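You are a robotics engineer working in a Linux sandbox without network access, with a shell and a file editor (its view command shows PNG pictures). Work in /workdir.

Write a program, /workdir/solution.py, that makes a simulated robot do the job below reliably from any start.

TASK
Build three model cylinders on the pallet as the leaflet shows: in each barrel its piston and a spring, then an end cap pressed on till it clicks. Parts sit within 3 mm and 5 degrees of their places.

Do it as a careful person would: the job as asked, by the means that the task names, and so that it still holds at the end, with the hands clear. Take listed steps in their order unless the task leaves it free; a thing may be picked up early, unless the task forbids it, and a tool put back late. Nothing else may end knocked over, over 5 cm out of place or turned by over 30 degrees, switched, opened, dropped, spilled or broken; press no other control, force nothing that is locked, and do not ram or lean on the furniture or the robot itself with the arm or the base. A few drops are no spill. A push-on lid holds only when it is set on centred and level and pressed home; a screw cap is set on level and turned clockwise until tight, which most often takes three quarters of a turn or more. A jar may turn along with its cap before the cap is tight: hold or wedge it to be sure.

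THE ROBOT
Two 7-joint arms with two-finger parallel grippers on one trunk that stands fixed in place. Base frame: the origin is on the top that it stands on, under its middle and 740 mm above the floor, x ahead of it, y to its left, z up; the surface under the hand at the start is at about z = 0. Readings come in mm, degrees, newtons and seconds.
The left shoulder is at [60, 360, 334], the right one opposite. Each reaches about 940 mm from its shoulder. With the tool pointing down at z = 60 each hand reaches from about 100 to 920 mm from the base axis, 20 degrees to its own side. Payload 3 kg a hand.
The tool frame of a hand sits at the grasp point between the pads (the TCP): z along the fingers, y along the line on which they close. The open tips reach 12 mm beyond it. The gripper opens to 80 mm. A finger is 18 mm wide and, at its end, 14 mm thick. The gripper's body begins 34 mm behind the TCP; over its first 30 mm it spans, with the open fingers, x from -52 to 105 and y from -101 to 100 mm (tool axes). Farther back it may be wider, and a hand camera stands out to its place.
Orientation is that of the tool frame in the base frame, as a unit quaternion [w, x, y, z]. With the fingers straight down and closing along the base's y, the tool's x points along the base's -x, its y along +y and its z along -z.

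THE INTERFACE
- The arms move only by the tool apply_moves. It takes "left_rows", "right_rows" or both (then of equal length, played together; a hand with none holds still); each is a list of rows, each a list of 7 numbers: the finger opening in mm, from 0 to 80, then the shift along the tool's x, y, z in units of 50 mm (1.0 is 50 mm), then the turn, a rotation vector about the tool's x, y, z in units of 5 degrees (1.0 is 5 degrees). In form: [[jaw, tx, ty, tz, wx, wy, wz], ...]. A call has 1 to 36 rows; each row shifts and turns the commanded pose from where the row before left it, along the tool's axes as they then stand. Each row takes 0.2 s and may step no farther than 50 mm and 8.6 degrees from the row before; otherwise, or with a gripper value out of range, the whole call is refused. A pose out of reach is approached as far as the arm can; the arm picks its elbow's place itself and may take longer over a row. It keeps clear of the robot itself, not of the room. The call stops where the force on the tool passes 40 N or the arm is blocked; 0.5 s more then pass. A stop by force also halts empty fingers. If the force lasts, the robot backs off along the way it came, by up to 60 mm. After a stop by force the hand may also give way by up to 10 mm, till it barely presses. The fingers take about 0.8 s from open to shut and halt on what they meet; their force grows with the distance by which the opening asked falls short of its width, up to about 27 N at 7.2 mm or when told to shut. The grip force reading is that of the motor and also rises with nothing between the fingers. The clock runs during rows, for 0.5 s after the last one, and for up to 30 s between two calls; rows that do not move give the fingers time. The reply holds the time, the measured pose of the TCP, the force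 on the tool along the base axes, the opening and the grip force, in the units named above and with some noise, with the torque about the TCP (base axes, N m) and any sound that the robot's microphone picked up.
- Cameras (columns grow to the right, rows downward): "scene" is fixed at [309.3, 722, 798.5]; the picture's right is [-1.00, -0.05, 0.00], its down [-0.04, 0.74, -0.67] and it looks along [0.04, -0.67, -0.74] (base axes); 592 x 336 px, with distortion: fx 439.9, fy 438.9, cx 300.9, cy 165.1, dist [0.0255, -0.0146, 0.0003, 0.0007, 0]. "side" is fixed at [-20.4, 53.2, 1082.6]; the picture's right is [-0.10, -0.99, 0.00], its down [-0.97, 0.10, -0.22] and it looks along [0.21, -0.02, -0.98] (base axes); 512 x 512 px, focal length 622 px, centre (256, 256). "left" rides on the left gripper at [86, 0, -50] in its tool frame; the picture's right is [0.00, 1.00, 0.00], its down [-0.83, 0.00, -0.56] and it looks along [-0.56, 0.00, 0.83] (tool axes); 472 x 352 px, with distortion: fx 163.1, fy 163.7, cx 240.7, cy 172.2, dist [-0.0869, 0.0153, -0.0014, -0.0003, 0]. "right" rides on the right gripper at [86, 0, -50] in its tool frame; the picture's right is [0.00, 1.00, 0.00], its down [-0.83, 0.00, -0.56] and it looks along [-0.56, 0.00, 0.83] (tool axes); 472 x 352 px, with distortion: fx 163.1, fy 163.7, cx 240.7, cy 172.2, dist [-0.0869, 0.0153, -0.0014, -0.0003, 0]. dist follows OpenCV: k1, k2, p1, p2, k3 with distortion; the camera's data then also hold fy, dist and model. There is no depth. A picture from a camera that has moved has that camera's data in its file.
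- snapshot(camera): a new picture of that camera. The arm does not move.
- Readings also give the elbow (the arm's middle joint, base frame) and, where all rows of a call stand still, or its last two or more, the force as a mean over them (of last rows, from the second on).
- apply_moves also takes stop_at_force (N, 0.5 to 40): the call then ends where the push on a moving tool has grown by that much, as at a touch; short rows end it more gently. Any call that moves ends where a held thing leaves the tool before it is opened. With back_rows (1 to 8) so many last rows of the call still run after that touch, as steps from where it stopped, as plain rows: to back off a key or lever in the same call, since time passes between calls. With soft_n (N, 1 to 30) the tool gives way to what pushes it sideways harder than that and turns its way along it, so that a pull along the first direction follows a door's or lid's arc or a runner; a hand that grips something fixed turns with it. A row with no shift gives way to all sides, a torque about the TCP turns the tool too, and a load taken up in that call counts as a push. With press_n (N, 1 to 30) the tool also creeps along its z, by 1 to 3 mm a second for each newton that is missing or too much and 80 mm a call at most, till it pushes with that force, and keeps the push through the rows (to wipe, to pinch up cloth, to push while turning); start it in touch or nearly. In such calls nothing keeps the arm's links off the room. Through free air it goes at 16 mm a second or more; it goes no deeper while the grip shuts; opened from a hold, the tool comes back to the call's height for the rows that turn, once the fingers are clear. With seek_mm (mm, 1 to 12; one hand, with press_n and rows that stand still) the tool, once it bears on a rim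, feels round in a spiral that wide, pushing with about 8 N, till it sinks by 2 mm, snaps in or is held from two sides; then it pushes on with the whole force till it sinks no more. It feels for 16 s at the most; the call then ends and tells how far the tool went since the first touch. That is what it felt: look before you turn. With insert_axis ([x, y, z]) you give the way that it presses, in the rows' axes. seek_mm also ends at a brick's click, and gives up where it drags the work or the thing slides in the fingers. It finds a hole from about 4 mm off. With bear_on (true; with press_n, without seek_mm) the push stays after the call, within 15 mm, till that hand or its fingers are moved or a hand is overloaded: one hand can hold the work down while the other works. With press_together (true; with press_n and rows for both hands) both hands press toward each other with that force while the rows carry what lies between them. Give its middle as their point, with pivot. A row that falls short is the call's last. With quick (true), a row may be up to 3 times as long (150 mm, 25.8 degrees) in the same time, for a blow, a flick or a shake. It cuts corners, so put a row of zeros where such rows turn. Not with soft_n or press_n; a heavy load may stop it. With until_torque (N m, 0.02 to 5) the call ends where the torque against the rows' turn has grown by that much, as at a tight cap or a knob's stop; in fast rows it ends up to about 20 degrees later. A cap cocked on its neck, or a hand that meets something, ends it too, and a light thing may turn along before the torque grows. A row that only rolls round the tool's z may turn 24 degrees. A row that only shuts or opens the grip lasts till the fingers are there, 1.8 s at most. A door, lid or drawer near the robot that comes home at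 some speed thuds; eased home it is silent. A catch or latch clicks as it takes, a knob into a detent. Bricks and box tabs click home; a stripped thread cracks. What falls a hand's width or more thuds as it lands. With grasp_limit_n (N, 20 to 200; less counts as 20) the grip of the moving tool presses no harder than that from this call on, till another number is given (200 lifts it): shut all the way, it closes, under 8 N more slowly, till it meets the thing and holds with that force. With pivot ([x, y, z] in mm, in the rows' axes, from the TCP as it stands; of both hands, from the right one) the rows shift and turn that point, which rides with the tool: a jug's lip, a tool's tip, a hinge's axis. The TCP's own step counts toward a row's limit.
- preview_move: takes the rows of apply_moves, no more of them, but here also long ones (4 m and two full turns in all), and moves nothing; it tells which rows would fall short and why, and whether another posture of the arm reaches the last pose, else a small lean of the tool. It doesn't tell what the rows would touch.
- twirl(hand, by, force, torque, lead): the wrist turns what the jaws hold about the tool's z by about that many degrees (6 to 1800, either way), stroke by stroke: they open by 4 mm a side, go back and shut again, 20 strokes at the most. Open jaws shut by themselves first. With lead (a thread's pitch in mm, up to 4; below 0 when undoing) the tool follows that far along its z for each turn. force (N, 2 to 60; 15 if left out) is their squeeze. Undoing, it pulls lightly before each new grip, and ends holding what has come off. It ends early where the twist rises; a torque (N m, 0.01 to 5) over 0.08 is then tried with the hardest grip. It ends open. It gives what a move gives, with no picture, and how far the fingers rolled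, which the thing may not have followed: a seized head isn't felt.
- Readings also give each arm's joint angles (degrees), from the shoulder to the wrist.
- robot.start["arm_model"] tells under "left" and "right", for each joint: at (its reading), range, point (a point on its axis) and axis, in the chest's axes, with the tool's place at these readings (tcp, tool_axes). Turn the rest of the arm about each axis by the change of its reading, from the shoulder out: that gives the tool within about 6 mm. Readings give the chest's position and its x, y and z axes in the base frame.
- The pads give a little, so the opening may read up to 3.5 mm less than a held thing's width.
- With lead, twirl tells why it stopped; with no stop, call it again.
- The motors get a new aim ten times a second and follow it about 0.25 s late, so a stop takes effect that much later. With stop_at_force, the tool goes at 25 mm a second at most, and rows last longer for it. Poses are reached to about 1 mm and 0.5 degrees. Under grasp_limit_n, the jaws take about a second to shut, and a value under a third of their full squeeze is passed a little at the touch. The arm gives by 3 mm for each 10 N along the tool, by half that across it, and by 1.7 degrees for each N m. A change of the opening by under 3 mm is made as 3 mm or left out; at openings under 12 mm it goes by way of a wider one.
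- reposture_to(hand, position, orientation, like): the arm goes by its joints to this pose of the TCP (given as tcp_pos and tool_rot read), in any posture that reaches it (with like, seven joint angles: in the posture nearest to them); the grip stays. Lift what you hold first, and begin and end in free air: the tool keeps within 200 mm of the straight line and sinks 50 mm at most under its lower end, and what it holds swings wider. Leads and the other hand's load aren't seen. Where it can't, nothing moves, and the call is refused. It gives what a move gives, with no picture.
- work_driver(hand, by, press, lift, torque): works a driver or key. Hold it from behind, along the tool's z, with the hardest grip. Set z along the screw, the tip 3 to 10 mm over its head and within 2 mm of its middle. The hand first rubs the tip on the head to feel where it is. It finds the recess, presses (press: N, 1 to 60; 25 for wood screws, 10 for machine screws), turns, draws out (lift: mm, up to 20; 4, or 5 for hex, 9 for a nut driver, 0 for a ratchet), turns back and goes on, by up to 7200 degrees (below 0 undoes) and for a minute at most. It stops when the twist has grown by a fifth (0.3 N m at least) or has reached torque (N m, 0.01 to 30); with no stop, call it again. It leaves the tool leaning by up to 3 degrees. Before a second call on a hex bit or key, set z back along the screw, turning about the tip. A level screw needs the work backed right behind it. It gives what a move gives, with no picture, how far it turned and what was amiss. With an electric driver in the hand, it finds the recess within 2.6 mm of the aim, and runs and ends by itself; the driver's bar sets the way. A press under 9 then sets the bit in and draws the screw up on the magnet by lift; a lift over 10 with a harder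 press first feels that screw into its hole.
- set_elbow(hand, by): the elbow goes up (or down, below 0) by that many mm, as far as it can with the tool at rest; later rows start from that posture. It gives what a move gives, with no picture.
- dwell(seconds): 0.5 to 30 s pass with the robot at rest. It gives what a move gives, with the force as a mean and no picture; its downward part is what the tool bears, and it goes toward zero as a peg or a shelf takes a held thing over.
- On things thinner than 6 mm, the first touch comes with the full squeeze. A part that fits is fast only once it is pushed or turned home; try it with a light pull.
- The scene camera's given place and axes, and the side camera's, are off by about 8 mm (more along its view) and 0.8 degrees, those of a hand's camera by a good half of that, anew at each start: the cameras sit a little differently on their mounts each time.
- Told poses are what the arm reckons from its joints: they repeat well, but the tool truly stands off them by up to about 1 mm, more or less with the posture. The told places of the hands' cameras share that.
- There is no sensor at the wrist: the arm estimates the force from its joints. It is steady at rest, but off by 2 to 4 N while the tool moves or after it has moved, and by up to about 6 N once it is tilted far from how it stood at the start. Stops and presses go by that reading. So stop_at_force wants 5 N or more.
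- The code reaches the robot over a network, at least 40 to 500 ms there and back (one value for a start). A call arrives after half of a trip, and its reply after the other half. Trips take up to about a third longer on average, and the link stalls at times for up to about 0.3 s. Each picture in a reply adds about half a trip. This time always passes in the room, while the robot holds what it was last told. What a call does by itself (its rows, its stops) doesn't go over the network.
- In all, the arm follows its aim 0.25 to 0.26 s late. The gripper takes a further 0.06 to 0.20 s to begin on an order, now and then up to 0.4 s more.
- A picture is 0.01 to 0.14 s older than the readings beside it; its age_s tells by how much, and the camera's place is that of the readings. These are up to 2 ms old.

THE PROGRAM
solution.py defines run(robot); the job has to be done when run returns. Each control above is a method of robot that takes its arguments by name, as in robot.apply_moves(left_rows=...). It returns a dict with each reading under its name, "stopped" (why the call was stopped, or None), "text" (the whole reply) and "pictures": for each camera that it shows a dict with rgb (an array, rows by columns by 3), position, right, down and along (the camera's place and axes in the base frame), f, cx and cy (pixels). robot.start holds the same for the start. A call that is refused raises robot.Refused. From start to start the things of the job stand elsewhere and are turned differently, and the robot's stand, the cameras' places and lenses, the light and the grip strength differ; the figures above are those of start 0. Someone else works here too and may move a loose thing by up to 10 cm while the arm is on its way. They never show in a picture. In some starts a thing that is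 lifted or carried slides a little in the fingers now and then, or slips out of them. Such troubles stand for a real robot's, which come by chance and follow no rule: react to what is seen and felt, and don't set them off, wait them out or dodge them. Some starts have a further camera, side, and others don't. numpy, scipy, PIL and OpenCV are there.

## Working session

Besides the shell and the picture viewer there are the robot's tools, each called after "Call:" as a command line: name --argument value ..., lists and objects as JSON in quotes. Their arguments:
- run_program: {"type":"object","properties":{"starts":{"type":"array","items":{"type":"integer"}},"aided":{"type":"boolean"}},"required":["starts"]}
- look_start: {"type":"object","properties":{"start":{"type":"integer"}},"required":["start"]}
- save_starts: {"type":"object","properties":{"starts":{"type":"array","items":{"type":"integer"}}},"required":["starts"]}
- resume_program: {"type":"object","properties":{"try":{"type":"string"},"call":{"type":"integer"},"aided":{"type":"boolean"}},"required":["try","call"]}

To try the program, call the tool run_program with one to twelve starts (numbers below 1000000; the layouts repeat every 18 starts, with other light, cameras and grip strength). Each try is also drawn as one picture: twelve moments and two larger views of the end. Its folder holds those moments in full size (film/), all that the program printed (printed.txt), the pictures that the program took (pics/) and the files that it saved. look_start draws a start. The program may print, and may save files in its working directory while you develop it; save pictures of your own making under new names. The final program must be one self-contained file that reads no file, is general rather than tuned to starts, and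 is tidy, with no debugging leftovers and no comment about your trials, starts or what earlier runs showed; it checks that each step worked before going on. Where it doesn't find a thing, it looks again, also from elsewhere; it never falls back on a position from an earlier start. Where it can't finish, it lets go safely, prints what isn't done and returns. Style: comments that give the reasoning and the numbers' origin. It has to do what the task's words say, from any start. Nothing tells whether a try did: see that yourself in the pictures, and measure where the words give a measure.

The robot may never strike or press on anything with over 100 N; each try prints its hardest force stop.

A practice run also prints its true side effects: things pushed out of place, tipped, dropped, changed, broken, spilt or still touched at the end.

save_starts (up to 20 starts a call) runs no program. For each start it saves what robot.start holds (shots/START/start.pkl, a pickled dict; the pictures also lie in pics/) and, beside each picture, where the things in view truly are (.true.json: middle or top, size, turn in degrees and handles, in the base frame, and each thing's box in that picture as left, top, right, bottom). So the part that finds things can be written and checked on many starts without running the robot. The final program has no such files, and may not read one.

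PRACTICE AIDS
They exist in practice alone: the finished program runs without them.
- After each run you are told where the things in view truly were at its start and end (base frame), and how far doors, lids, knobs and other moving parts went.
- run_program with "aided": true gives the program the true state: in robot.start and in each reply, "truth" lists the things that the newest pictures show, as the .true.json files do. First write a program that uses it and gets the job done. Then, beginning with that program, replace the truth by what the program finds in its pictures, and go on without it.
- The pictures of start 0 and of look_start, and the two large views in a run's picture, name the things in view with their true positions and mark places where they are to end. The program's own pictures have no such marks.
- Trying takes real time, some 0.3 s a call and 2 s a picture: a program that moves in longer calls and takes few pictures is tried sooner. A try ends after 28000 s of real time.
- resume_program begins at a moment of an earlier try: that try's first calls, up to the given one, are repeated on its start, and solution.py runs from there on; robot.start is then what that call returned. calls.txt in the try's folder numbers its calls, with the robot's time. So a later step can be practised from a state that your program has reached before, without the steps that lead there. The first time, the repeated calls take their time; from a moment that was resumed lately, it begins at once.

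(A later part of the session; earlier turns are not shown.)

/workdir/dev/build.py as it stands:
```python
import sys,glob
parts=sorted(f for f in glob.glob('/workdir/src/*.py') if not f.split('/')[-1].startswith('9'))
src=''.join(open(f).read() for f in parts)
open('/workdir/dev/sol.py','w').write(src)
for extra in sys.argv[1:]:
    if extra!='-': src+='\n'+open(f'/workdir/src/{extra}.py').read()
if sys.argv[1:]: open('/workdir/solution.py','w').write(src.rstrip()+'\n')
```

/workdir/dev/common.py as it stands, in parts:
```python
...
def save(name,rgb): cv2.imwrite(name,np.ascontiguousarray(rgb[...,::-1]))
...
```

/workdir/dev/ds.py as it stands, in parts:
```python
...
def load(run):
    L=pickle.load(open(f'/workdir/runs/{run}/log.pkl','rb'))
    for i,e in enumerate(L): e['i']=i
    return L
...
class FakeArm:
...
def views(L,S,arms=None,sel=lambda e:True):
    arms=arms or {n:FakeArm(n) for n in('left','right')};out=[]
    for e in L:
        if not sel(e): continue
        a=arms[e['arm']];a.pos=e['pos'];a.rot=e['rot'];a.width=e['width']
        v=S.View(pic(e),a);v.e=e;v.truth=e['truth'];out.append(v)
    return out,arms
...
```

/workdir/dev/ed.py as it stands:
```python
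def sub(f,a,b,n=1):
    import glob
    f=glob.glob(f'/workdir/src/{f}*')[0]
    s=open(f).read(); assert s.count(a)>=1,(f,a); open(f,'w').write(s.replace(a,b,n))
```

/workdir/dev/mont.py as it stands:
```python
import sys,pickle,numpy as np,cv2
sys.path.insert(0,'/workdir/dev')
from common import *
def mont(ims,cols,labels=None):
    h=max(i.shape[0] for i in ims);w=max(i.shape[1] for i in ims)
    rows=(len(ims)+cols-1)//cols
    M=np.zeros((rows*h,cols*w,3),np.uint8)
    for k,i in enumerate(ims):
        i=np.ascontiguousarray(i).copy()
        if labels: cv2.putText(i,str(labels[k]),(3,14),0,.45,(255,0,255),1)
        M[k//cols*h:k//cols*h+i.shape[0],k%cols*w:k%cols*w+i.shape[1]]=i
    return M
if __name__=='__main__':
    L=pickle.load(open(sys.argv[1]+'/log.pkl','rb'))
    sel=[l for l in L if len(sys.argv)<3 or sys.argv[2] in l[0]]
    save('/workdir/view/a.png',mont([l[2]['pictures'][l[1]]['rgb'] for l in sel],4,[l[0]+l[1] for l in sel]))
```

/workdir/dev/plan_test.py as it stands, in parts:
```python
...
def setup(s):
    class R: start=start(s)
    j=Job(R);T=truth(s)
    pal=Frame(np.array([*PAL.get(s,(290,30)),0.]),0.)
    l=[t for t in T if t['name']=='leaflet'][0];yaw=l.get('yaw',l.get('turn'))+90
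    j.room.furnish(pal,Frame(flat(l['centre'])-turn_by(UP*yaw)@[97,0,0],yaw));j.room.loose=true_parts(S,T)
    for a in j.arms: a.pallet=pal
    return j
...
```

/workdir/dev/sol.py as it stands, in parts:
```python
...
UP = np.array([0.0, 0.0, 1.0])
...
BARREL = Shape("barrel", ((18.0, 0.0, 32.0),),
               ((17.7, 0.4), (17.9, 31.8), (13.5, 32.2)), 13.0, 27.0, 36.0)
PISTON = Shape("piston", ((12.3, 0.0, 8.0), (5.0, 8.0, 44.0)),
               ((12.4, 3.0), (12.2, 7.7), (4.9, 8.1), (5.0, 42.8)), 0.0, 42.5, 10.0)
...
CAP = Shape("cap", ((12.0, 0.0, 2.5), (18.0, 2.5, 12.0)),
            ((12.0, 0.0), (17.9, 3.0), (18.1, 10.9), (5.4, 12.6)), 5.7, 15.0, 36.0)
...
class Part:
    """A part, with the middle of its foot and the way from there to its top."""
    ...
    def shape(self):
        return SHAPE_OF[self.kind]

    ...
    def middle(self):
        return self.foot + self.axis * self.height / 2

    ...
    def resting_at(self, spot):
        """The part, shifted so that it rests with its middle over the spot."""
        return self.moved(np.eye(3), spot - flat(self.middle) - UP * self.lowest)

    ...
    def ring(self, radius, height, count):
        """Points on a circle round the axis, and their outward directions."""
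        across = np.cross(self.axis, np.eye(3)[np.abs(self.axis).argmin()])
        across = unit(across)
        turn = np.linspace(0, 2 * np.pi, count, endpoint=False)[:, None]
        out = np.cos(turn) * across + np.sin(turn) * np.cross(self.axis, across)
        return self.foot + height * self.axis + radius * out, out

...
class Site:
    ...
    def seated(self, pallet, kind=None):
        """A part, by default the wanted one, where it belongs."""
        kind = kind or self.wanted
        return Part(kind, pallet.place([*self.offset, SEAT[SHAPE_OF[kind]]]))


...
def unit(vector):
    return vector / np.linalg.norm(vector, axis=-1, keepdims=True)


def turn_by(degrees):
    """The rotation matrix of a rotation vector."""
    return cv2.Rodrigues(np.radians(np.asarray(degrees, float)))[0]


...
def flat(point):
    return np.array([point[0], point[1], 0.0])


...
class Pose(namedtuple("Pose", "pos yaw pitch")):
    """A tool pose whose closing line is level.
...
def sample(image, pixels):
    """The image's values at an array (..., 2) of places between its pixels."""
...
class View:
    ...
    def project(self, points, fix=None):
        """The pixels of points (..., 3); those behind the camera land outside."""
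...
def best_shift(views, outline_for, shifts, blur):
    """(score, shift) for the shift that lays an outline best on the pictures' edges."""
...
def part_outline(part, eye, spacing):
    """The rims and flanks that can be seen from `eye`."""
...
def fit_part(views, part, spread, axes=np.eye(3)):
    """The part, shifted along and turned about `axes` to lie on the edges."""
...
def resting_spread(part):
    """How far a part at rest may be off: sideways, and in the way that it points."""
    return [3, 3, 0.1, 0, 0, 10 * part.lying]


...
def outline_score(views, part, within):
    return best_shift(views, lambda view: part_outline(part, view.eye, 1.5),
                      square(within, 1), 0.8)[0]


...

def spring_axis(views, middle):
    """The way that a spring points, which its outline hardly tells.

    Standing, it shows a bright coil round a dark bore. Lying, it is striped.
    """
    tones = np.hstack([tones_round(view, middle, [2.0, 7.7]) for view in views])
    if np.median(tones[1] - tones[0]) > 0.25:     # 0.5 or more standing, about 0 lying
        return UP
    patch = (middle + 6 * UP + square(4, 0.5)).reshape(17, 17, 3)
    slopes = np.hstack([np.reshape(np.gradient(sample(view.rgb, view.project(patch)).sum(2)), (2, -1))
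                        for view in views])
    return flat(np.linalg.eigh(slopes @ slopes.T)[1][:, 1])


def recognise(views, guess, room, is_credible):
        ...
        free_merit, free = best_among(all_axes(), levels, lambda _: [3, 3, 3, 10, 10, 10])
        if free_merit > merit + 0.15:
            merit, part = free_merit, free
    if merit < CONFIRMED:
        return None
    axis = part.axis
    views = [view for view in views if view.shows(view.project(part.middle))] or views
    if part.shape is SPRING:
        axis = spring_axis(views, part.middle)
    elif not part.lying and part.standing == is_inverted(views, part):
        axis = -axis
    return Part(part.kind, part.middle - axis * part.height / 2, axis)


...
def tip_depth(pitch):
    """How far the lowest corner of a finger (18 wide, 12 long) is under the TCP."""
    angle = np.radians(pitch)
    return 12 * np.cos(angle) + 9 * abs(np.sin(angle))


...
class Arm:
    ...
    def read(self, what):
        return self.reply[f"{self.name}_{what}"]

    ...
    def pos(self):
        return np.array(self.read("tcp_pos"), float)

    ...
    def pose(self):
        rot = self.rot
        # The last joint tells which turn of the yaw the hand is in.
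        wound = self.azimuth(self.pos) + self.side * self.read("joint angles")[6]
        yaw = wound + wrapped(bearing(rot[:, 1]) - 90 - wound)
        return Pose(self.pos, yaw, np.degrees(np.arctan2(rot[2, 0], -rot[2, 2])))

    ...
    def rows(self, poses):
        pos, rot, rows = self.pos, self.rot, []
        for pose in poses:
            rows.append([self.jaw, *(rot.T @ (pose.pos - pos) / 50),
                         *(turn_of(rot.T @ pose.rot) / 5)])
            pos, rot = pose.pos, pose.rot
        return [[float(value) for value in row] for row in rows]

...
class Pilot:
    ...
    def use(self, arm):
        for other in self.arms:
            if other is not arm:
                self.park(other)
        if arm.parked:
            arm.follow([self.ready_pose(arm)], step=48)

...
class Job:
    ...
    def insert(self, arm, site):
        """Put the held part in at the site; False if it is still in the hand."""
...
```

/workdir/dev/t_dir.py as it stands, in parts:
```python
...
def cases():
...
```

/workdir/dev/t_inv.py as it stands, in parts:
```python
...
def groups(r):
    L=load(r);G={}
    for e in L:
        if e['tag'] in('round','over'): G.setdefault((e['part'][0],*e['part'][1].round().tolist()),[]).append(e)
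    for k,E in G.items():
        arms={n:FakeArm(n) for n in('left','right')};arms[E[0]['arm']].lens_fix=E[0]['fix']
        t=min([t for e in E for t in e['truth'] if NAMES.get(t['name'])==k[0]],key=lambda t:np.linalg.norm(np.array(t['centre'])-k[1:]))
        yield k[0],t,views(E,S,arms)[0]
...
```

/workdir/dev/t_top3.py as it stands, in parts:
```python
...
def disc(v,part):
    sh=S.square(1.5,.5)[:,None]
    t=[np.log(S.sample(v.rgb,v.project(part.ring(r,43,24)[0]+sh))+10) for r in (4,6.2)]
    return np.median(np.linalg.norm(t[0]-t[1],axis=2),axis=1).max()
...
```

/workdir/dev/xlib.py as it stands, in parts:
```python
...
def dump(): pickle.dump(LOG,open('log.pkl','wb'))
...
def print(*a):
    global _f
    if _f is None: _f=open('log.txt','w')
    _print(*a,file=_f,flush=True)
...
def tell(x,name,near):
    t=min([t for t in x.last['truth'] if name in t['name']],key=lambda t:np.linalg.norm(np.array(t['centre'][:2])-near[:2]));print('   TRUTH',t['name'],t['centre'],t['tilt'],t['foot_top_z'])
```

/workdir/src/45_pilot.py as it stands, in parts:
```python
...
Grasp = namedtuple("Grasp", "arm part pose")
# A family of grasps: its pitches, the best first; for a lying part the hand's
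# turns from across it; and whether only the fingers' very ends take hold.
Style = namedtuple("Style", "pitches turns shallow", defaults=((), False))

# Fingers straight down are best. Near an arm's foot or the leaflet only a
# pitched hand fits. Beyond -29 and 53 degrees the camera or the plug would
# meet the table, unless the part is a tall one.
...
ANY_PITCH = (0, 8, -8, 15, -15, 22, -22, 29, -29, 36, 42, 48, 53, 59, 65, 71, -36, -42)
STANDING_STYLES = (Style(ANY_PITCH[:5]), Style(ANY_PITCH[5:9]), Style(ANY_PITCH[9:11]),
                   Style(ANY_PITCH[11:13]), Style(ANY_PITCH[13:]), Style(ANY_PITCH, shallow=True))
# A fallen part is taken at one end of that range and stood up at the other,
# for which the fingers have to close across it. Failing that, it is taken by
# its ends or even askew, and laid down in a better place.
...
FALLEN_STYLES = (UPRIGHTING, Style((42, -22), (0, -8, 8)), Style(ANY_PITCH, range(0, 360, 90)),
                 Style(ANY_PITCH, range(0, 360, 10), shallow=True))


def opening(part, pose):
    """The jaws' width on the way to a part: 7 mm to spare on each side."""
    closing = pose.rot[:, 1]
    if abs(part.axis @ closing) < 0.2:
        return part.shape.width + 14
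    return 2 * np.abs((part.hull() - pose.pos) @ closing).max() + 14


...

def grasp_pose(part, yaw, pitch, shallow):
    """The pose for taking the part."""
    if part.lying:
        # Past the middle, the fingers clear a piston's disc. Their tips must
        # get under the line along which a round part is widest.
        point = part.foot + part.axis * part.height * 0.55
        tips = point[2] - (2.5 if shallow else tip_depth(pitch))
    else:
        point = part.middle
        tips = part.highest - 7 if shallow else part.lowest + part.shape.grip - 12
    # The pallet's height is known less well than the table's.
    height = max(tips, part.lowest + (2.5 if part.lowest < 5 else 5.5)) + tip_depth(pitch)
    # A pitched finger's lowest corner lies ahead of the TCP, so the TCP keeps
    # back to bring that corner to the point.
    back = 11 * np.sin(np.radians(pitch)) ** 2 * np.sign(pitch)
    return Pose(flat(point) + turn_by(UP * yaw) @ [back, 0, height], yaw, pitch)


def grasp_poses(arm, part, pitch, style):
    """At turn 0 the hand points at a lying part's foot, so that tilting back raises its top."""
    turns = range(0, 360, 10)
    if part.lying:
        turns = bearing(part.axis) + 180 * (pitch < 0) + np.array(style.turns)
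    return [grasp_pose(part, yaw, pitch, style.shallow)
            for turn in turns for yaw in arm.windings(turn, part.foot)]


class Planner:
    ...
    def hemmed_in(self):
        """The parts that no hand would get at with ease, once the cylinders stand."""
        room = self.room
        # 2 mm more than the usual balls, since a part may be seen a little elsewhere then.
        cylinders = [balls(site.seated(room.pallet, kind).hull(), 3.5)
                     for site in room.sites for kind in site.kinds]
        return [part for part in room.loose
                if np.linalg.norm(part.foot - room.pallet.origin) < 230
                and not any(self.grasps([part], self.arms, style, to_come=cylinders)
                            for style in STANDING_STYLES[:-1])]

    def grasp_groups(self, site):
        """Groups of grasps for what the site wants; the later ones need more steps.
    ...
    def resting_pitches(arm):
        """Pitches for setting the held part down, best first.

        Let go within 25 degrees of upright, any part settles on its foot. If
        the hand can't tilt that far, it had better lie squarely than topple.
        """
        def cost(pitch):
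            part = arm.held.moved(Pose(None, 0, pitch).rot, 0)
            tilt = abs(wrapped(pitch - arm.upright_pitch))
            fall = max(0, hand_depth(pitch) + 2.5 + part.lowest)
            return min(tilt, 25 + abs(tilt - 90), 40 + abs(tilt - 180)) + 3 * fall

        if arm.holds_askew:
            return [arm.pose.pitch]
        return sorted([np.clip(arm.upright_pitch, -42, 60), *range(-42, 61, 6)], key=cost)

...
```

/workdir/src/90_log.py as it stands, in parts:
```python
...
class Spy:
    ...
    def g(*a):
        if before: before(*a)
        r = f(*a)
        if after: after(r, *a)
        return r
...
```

View /workdir/view/a.png

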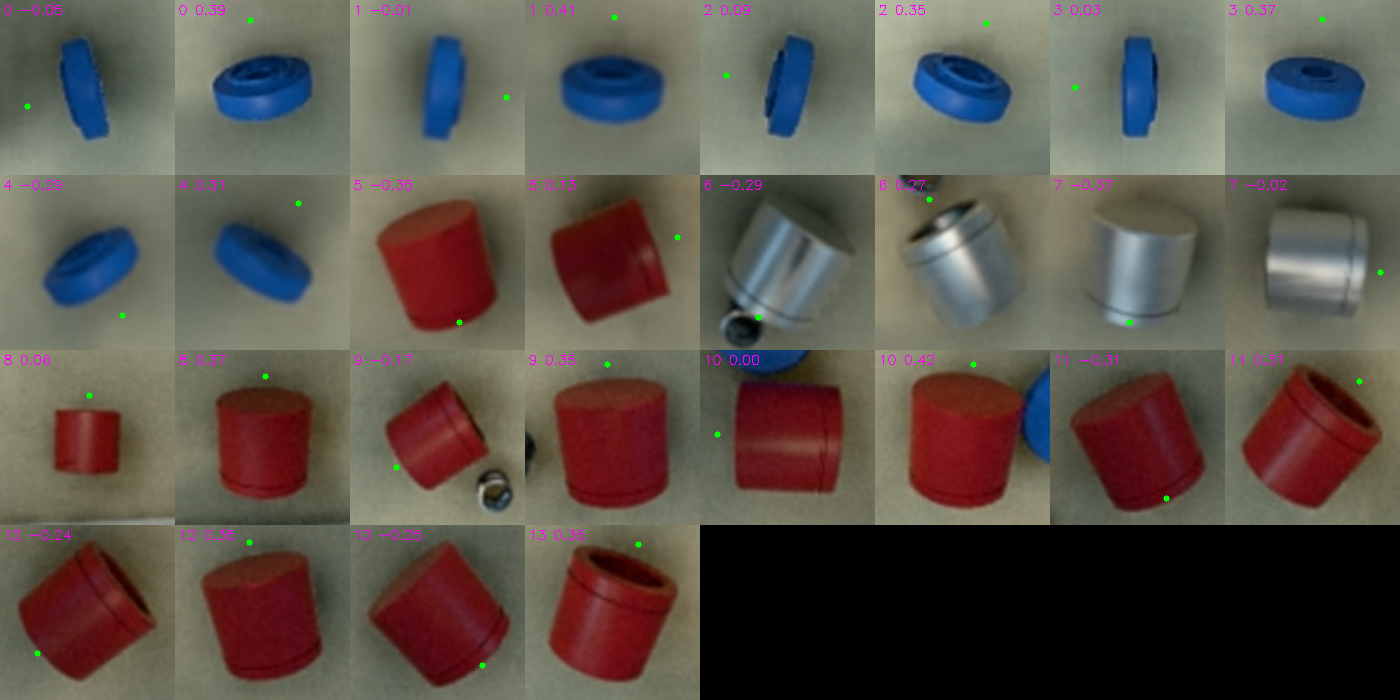

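```bash
cd /workdir && ls runs | tr '\n' ' '; cat dev/t_inv.py | head -40
```

```text
002_start1 003_start0 004_start0 005_start0 005_start1 005_start13 005_start16 005_start2 005_start7 006_start0 007_start0 008_start0 009_start0 010_start0 011_start2 011_start4 012_start1 012_start10 012_start11 012_start13 012_start2 012_start3 012_start4 012_start5 012_start6 012_start7 012_start8 012_start9 013_start2 014_start2 015_start2 016_start2 017_start18 017_start19 017_start24 018_start18 019_start20 019_start21 019_start22 019_start23 020_start25 020_start26 020_start27 020_start28 020_start29 020_start30 020_start31 020_start32 020_start33 020_start34 020_start35 020_start36 021_start26 021_start27 021_start28 021_start30 021_start34 021_start35 021_start36 022_start37 022_start38 022_start39 022_start40 022_start41 022_start42 022_start53 023_start43 023_start44 023_start45 023_start46 023_start47 023_start53 import sys;sys.path.insert(0,'/workdir/dev')
from ds import *
import sol as S
def groups(r):
    L=load(r);G={}
    for e in L:
        if e['tag'] in('round','over'): G.setdefault((e['part'][0],*e['part'][1].round().tolist()),[]).append(e)
    for k,E in G.items():
        arms={n:FakeArm(n) for n in('left','right')};arms[E[0]['arm']].lens_fix=E[0]['fix']
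        t=min([t for e in E for t in e['truth'] if NAMES.get(t['name'])==k[0]],key=lambda t:np.linalg.norm(np.array(t['centre'])-k[1:]))
        yield k[0],t,views(E,S,arms)[0]
def crop(v,p,h=32,k=3):
    x,y=v.project(np.array(p,float)).round().astype(int);x=np.clip(x,0,471);y=np.clip(y,0,351)
    return up(np.pad(v.rgb.astype(np.uint8),((h,h),(h,h),(0,0)))[y:y+2*h,x:x+2*h],k)
if __name__=='__main__':
    ims=[];lab=[]
    for r in(20,21,23):
        for kind,t,V in groups(f'019_start{r}'):
            if 'piston' in kind or (kind=='spring' and t['tilt']!=90): continue
            for v in (V[0],V[-1]): ims.append(crop(v,t['centre'],36,2));lab.append(f"{r} {kind[:3]} {t['tilt']} {v.e['tag']}")
    save('/workdir/view/a.png',mont(ims,8,lab))
```

```bash
cd /workdir && cat > dev/t_dir2.py <<'E'
from t_dir import *
from t_inv import groups
WRONG={0,1,2,8,9,10,12}
C=[]
for k,(r,a,V,p) in enumerate(cases()):
    if k in WRONG:
        c=p.foot+p.axis*(7.25 if p.shape is CAP else 16)*2;p=fit_part(V,Part(p.kind,c,-p.axis),resting_spread(p))
    C.append((f'{k}',V,p))
for r in(20,21,22,23):
    for kind,t,V in groups(f'019_start{r}'):
        if 60<t['tilt']<120 and ('barrel' in kind or kind=='cap') and t['centre'][2]>0:
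            best=[]
            for yaw in range(0,180,10):
                p=Part(kind,UP,turn_by(UP*yaw)@[1.,0,0]).resting_at(flat(t['centre']));best.append((outline_score(V,p,2),p))
            p=fit_part(V,max(best,key=first)[1],resting_spread(p));C.append((f'{r}?',[v for v in V if v.e['tag']=='round'],p))
for _,V,p in C:
    for v in V: v.arm=copy(v.arm)
pickle.dump([(n,[(v.e,) for v in V],(p.kind,p.foot,p.axis)) for n,V,p in C],open('dir.pkl','wb'))
import matplotlib; matplotlib.use('Agg'); import matplotlib.pyplot as plt
B=[c for c in C if c[2].shape is BARREL]
fig,ax=plt.subplots(4,4,figsize=(14,9))
for a,(n,V,p) in zip(ax.flat,B):
    hs=np.arange(1,31.1,.25)
    for v in V:
        d=v.eye-p.middle;d=unit(d-p.axis*(d@p.axis));s=np.cross(d,p.axis)
        pts=p.foot+hs[:,None,None]*p.axis+18*np.array([d*np.cos(t)+s*np.sin(t) for t in np.linspace(-.9,.9,9)])
        a.plot(hs,np.log(sample(v.rgb,v.project(pts)).mean(-1)+10).mean(1))
    a.set_title(n+' '+p.kind)
plt.tight_layout();plt.savefig('/workdir/view/a.png',dpi=90)
print([(n,p.kind) for n,V,p in C])
E
cd dev; python3 t_dir2.py
```

```text
Traceback (most recent call last):
  File "/workdir/dev/t_dir2.py", line 19, in <module>
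    import matplotlib; matplotlib.use('Agg'); import matplotlib.pyplot as plt
    ^^^^^^^^^^^^^^^^^
ModuleNotFoundError: No module named 'matplotlib'
```

```bash
cd /workdir && cat > dev/t_dir3.py <<'E'
from t_dir import *
def C():
    for n,E,p in pickle.load(open('/workdir/dev/dir.pkl','rb')):
        arms={n:FakeArm(n) for n in('left','right')}
        for (e,) in E: arms[e['arm']].lens_fix=e['fix']
        yield n,views([e for e, in E],S,arms)[0],Part(*p)
if __name__=='__main__':
  ims=[];lab=[]
  for n,V,p in C():
    if p.shape is not BARREL: print(n,p.kind);continue
    hs=np.arange(0,32.1,.25);rows=[]
    for v in V:
        d=v.eye-p.middle;d=unit(d-p.axis*(d@p.axis));s=np.cross(d,p.axis)
        pts=p.foot+hs[:,None,None]*p.axis+18*np.array([d*np.cos(t)+s*np.sin(t) for t in np.linspace(-.9,.9,9)])
        rows.append(np.log(sample(v.rgb,v.project(pts)).mean(-1)+10))
    t=np.hstack(rows);g=np.median(np.minimum(t[:-12],t[12:])-t[6:-6],axis=1);h=hs[6:-6]
    print(n,p.kind,len(V),'hi',h[h>20][g[h>20].argmax()],g[(h>23)&(h<29)].max().round(3),'lo',h[h<12][g[h<12].argmax()],g[(h>3)&(h<9)].max().round(3))
    ims.append(up(np.clip((t.T-t.mean(0)[:,None])*300+128,0,255).astype(np.uint8)[...,None].repeat(3,2),2.5));ims[-1]=cv2.resize(ims[-1],(322,150));lab.append(n+p.kind)
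  save('/workdir/view/a.png',mont(ims,4,lab))
E
cd dev; python3 t_dir3.py
```

```text
0 cap
1 cap
2 cap
3 cap
4 cap
5 red barrel 7 hi 27.25 0.042 lo 2.25 -0.004
6 silver barrel 7 hi 26.75 0.068 lo 7.75 -0.007
7 silver barrel 5 hi 27.0 0.105 lo 3.75 -0.006
8 red barrel 9 hi 27.25 0.089 lo 8.75 -0.01
9 red barrel 10 hi 27.0 0.034 lo 2.25 -0.011
10 red barrel 7 hi 27.25 0.085 lo 2.5 -0.005
11 red barrel 7 hi 26.5 0.066 lo 1.75 -0.007
12 red barrel 7 hi 27.0 0.053 lo 2.0 -0.004
13 red barrel 7 hi 26.75 0.07 lo 1.75 -0.009
21? red barrel 4 hi 26.5 0.068 lo 2.0 -0.008
23? black barrel 5 hi 29.75 -0.019 lo 4.75 0.038
```

View /workdir/view/a.png

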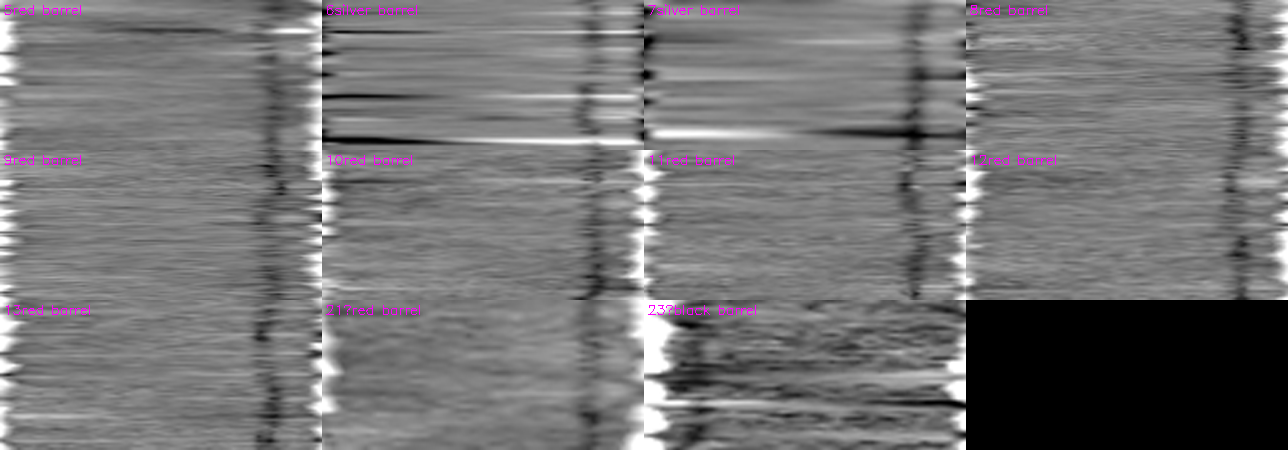

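```bash
cd /workdir && python3 - <<'E'
import sys; sys.path.insert(0,'dev')
from ed import sub
sub('20','''def spring_axis(views, middle):''','''def groove_depth(views, barrel):
    """How dark a lying barrel is 27 mm from its foot: 0.03 or more at its groove, else 0."""
    heights = np.arange(24.25, 29.8, 0.25)[:, None, None]
    tones = []
    for view in views:
        points, out = barrel.ring(18, 0, 32)
        facing = points[out @ unit(view.eye - barrel.middle) > 0.6]
        pixels = view.project(facing + heights * barrel.axis)
        tones.append(np.log(sample(view.rgb, pixels).mean(-1) + 10))
    tones = np.hstack(tones)
    return np.median(np.minimum(tones[:-12], tones[12:]) - tones[6:-6], axis=1).max()


def spigot_score(views, cap):
    def spigot(view):
        strokes = part_outline(cap, view.eye, 1.5)
        return strokes[(strokes[:, 0] - cap.foot) @ cap.axis < 1]

    return best_shift(views, spigot, np.outer(np.arange(-1, 1.1, 0.5), cap.axis), 0.6)[0]


def right_way_round(views, part):
    """A lying barrel or cap has nearly the same outline either way round,
    so its groove or its spigot has to tell."""
    _, bottom, top = part.shape.stack[-1]
    twin = Part(part.kind, part.foot + (bottom + top) * part.axis, -part.axis)
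    mark = groove_depth if part.shape is BARREL else spigot_score
    return max((part, twin), key=lambda part: mark(views, part))


def spring_axis(views, middle):''')
sub('20','''        axis = spring_axis(views, part.middle)
    elif not''','''        axis = spring_axis(views, part.middle)
    elif part.lying and part.shape is not PISTON:
        return right_way_round(views, part)
    elif not''')
E
python3 dev/build.py; cat > dev/t_dir4.py <<'E'
from t_dir3 import *
for n,V,p in C():
    _, bottom, top = p.shape.stack[-1]
    q=Part(p.kind, p.foot + (bottom + top) * p.axis, -p.axis)
    qf=fit_part(V,q,resting_spread(q));pf=Part(p.kind, qf.foot + (bottom + top) * qf.axis, -qf.axis)
    m=groove_depth if p.shape is BARREL else spigot_score
    print(n,p.kind,np.round([m(V,p),m(V,q),m(V,pf),m(V,qf)],3),[round(float(m([v],p)-m([v],q)),2) for v in V])
E
cd dev; python3 t_dir4.py
```

```text
0 cap [1.02 0.96 1.02 0.97] [-0.36, 0.42, 0.3, 0.54, -0.23, -0.1, -0.19]
1 cap [0.85 0.92 0.82 1.04] [-0.37, 0.17, 0.46, 0.65, -0.35, -0.06, -0.35]
2 cap [0.97 1.15 0.95 1.18] [-0.24, 0.45, -0.26, -0.14, -0.18]
3 cap [1.28 0.73 1.3  0.97] [0.4, 0.34, 0.08, 0.12, 0.53, 0.3, 0.44]
4 cap [1.05 0.66 1.03 0.94] [0.09, -0.34, 0.55, 0.29, 0.41, 0.56, 0.39]
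5 red barrel [ 0.04 -0.01  0.04 -0.  ] [0.05, 0.05, 0.1, 0.03, 0.08, 0.06, 0.13]
6 silver barrel [ 0.07 -0.01  0.06 -0.01] [0.09, 0.14, 0.07, 0.03, 0.15, 0.14, 0.11]
7 silver barrel [ 0.1  -0.01  0.1  -0.01] [0.1, 0.08, 0.12, 0.13, 0.17]
8 red barrel [ 0.1  -0.01  0.1  -0.01] [0.14, 0.22, 0.2, 0.09, 0.06, 0.01, 0.09, 0.12, 0.09]
9 red barrel [ 0.04 -0.01  0.04 -0.01] [0.11, 0.13, 0.17, 0.02, 0.12, 0.05, 0.03, 0.06, 0.1, 0.1]
10 red barrel [ 0.09 -0.    0.09 -0.  ] [0.04, 0.05, 0.07, 0.1, 0.1, 0.13, 0.18]
11 red barrel [ 0.06 -0.01  0.05 -0.01] [0.05, 0.18, 0.14, 0.05, 0.09, 0.12, 0.17]
12 red barrel [ 0.06 -0.01  0.06 -0.01] [0.06, 0.18, 0.07, 0.06, 0.16, 0.09, 0.16]
13 red barrel [ 0.06 -0.02  0.06 -0.01] [0.11, 0.22, 0.09, 0.09, 0.16, 0.15, 0.1]
21? red barrel [ 0.08 -0.01  0.08 -0.01] [0.1, 0.11, 0.06, 0.09]
23? black barrel [-0.03  0.05 -0.03  0.04] [-0.04, -0.15, -0.05, -0.06, -0.13]
```

```bash
cd /workdir && cat > dev/t_dir4.py <<'E'
from t_dir3 import *
def spigot_blue(V,cap):
    v=min(V,key=lambda v:abs(unit(v.eye-cap.middle)@cap.axis))
    r,g,b=sample(v.rgb,v.project(cap.ring(6,1,16)[0])).mean(0)+10
    return np.log(b/r)
for n,V,p in C():
    if p.shape is BARREL: continue
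    _, bottom, top = p.shape.stack[-1]
    q=Part(p.kind, p.foot + (bottom + top) * p.axis, -p.axis)
    qf=fit_part(V,q,resting_spread(q));pf=Part(p.kind, qf.foot + (bottom + top) * qf.axis, -qf.axis)
    V=sorted(V,key=lambda v:abs(unit(v.eye-p.middle)@p.axis))
    print(n,[round(float(unit(v.eye-p.middle)@p.axis),2) for v in V[:4]])
    for m in (spigot_score,spigot_blue):
      for W in (V[:1],V[1:2],V[2:3]): print('   ',np.round([m(W,p),m(W,q),m(W,pf),m(W,qf)],2),end='')
      print()
E
cd dev; python3 t_dir4.py
```

```text
0 [-0.02, -0.02, 0.06, -0.22]
    [1.1  0.8  1.05 0.87]    [1.13 0.59 1.12 0.82]    [0.85 0.43 0.86 0.75]
    [0.79 0.79 0.38 1.1 ]    [1.3  0.55 0.81 0.9 ]    [1.96 0.26 1.81 0.54]
1 [0.03, -0.04, -0.06, -0.27]
    [0.69 0.52 0.68 0.94]    [0.97 0.51 0.96 0.75]    [0.98 0.33 0.98 0.56]
    [1.56 0.24 1.1  0.57]    [0.78 0.36 0.45 0.66]    [1.11 0.23 0.74 0.49]
2 [-0.08, -0.21, -0.28, -0.31]
    [1.05 0.59 1.04 0.84]    [0.64 0.91 0.61 0.92]    [0.77 0.95 0.73 0.91]
    [1.2  1.1  0.73 1.5 ]    [1.61 1.14 1.42 1.13]    [1.79 1.27 1.77 1.25]
3 [0.03, 0.04, 0.04, 0.26]
    [0.84 0.51 0.85 1.07]    [0.82 0.7  0.83 1.13]    [0.74 0.66 0.78 1.08]
    [1.69 0.12 1.42 0.37]    [1.59 0.12 1.13 0.33]    [1.6  0.1  1.18 0.34]
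4 [0.01, 0.03, 0.03, -0.03]
    [0.77 0.49 0.75 0.83]    [0.78 0.69 0.77 1.  ]    [0.73 0.34 0.74 0.83]
    [1.1  0.15 0.73 0.41]    [1.26 0.2  0.85 0.51]    [1.67 0.16 1.35 0.63]
```

```bash
cd /workdir && python3 - <<'E'
import sys,re; sys.path.insert(0,'dev')
from ed import sub
s=open('src/20_vision.py').read()
a=s.index('def spigot_score');b=s.index('def spring_axis')
s=s[:a]+'''def shoulder_lead(views, cap):
    """How far a lying cap's blue outline is shifted toward its top at its
    sides, against its middle. The spigot makes that 1.25 mm."""
    view = min(views, key=lambda view: abs(unit(view.eye - cap.middle) @ cap.axis))
    along = np.arange(-10, 10.1, 0.25)
    across = np.outer([-15, -8, 8, 15], unit(np.cross(cap.axis, view.eye - cap.middle)))
    pixels = view.project(cap.middle + across[:, None] + np.outer(along, cap.axis))
    blueness = np.log(sample(view.rgb, pixels) + 10) @ [-1, 0, 1]
    inside = np.clip((blueness - blueness.min()) / (np.ptp(blueness) + 1e-6) - 0.2, 1e-6, 0.4)
    return (inside @ along / inside.sum(1)) @ [0.5, -0.5, -0.5, 0.5]


def right_way_round(views, part):
    """A lying barrel or cap has nearly the same outline either way round,
    so its groove or its spigot has to tell."""
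    twin = Part(part.kind, part.foot + part.height * part.axis, -part.axis)
    mark = groove_depth if part.shape is BARREL else shoulder_lead
    return max((part, twin), key=lambda part: mark(views, part))


'''+s[b:]
open('src/20_vision.py','w').write(s)
E
python3 dev/build.py; cat > dev/t_dir4.py <<'E'
from t_dir3 import *
for n,V,p in C():
    if p.shape is BARREL: continue
    V=sorted(V,key=lambda v:abs(unit(v.eye-p.middle)@p.axis))
    print(n,[(round(float(unit(v.eye-p.middle)@p.axis),2),round(float(shoulder_lead([v],p)),2)) for v in V])
E
cd dev; python3 t_dir4.py
```

```text
0 [(-0.02, 0.69), (-0.02, 0.77), (0.06, 0.87), (-0.22, 1.17), (-0.25, 0.84), (-0.3, 1.2), (-0.38, 1.52)]
1 [(0.03, 0.9), (-0.04, 0.74), (-0.06, 0.7), (-0.27, 0.37), (-0.29, 0.55), (-0.29, 0.5), (-0.4, 1.34)]
2 [(-0.08, 0.73), (-0.21, 0.88), (-0.28, 1.38), (-0.31, 0.98), (-0.34, 1.37)]
3 [(0.03, 0.96), (0.04, 1.01), (0.04, 1.02), (0.26, 0.6), (0.26, 0.6), (0.3, 0.33), (0.37, -0.27)]
4 [(0.01, 0.73), (0.03, 0.84), (0.03, 0.85), (-0.03, 0.81), (0.25, 0.76), (-0.29, 0.68), (0.31, 0.09)]
```

```bash
cd /workdir && python3 - <<'E'
import sys,re; sys.path.insert(0,'dev')
from ed import sub
sub('45','''# A family of grasps: its pitches, the best first; for a lying part the hand's
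# turns from across it; and whether only the fingers' very ends take hold.
Style = namedtuple("Style", "pitches turns shallow", defaults=((), False))
''','''# A family of grasps: its pitches, the best first; for a lying part the hand's
# turns from across it; and the hold. Where room is short, a shallow hold keeps
# the hand higher, and a nip at the part's near edge keeps it farther back.
DEEP, SHALLOW, NIP = "deep", "shallow", "nip"
Style = namedtuple("Style", "pitches turns hold", defaults=((), DEEP))
''')
sub('45','''                   Style(ANY_PITCH[11:13]), Style(ANY_PITCH[13:]), Style(ANY_PITCH, shallow=True))
''','''                   Style(ANY_PITCH[11:13]), Style(ANY_PITCH[13:]),
                   Style(ANY_PITCH, hold=SHALLOW), Style(ANY_PITCH, hold=NIP))
''')
sub('45','''                 Style(ANY_PITCH, range(0, 360, 10), shallow=True))
''','''                 Style(ANY_PITCH, range(0, 360, 10), SHALLOW),
                 Style(ANY_PITCH, range(0, 360, 10), NIP))
''')
sub('45','''    if abs(part.axis @ closing) < 0.2:
        return''','''    if abs(part.axis @ closing) < 0.2 and (pose.pos - part.foot) @ part.axis > 12:
        return''')
s=open('src/45_pilot.py').read()
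a=s.index('def grasp_pose(');b=s.index('def grasp_poses(')
s=s[:a]+'''def grasp_pose(part, yaw, pitch, hold):
    """The pose for taking the part."""
    lean = abs(np.sin(np.radians(pitch)))
    back = turn_by(UP * yaw)[:, 0] * (1 if pitch > 0 else -1)   # level, from tips to wrist
    if part.lying:
        # Past the middle, the fingers clear a piston's disc. Their tips must
        # get under the line along which a round part is widest.
        point = part.foot + part.axis * part.height * 0.55
        if hold == NIP:
            along = part.axis @ back
            point = part.middle + (np.sign(along) * part.axis * (part.height / 2 - 5)
                                   if abs(along) > 0.5 else back * (part.shape.width / 2 - 5))
        tips = point[2] - (tip_depth(pitch) if hold == DEEP else 2.5)
    else:
        point = part.middle + 5 * back * (hold == NIP)
        tips = {DEEP: part.lowest + part.shape.grip - 12, SHALLOW: part.highest - 7,
                NIP: part.highest - 7 - 12 * lean}[hold]
    # The pallet's height is known less well than the table's.
    height = max(tips, part.lowest + (2.5 if part.lowest < 5 else 5.5)) + tip_depth(pitch)
    # A pitched finger's lowest corner lies ahead of the TCP, so the TCP keeps
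    # back to bring that corner to the point.
    return Pose(flat(point) + 11 * lean ** 2 * back + height * UP, yaw, pitch)


'''+s[b:]
open('src/45_pilot.py','w').write(s)
sub('45','style.shallow','style.hold')
sub('45','for style in STANDING_STYLES[:-1])]','for style in STANDING_STYLES if style.hold == DEEP)]')
sub('45','''        Let go within 25 degrees of upright, any part settles on its foot. If
        the hand can't tilt that far, it had better lie squarely than topple.
        """
''','''        Let go within 25 degrees of upright, any part settles on its foot; a
        cap does within 45. If the hand can't tilt that far, it had better lie
        squarely than topple. The taller a part, the worse is a fall.
        """
''')
sub('45','''            return min(tilt, 25 + abs(tilt - 90), 40 + abs(tilt - 180)) + 3 * fall
''','''            steady = 45 if part.shape is CAP else 25
            return (min(tilt, steady + abs(tilt - 90), steady + 15 + abs(tilt - 180))
                    + fall * part.height / 12)
''')
E
python3 dev/build.py; cat > dev/t_hard.py <<'E'
from plan_test import *
f=open('/workdir/dev/hard.pkl','rb');H=[]
while True:
    try: H.append(pickle.load(f))
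    except EOFError: break
for s,kind,foot,axis,loose,n in H[int(sys.argv[1])::2]:
    j=setup(s);room=j.room;room.loose=[Part(*x) for x in loose]+[Part(kind,foot,axis)];t=time.time()
    for k in range(n): room.sites[k%3].parts.append(room.sites[k%3].seated(room.pallet))
    j.planner.hemmed_in=lambda:[]
    k,g=next(((k,g[0]) for k,g in enumerate(j.planner.grasp_groups(room.sites[n%3])) if g),(None,None))
    print(s,kind,room.loose[-1].middle.round(),axis.round(1),k,g and (g.arm.name,g.pose.pos.round(),round(g.pose.yaw),g.pose.pitch),round(time.time()-t),flush=True)
E
cd dev; export OMP_NUM_THREADS=1 OPENBLAS_NUM_THREADS=1; (python3 t_hard.py 0 > c1.txt 2>&1 &) ; python3 t_hard.py 1 > c2.txt 2>&1; sleep 30; cat c1.txt c2.txt
```

```text
13 brass piston [114.  -7.   9.] [ 1.  -0.2 -0.2] None None 19
9 spring [217.  72.   8.] [0. 0. 1.] None None 28
6 silver barrel [499.  74.  18.] [0.9 0.4 0. ] None None 21
7 cap [149. 313.   6.] [0. 0. 1.] 20 ('left', array([160., 307.,  17.]), -30, 53) 12
13 brass piston [ 22. -59.  22.] [0. 0. 1.] 34 ('left', array([ 33., -68.,  38.]), -40, 71) 35
3 cap [518. 316.   6.] [0. 0. 1.] None None 28
17 spring [220.  85.   8.] [0. 0. 1.] None None 32
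13 brass piston [ 61. -24.  22.] [0. 0. 1.] 34 ('left', array([ 68., -37.,  38.]), -60, 71) 37
0 spring [538. -11.   8.] [0. 0. 1.] None None 23
7 cap [146. 402.   6.] [0. 0. 1.] None None 25
15 spring [122. 433.   8.] [0. 0. 1.] None None 27
1 nylon piston [87. -1. 22.] [0. 0. 1.] None None 42
5 brass piston [93. -9.  9.] [ 0.1  1.  -0.2] None None 16
13 brass piston [113.  -0.   9.] [ 0.6  0.8 -0.2] None None 14
12 black barrel [559. -58.  18.] [-0.9  0.5  0. ] None None 21
8 spring [216. -36.   8.] [0. 0. 1.] None None 31
16 brass piston [97. 41.  9.] [ 0.9  0.4 -0.2] 11 ('right', array([115.,  55.,  18.]), 65, 53) 9
13 spring [142. -21.   8.] [-0.8  0.7  0. ] None None 14
3 nylon piston [103.  27.   9.] [-0.7 -0.7 -0.2] 11 ('right', array([118.,  42.,  25.]), 225, -36) 7
```

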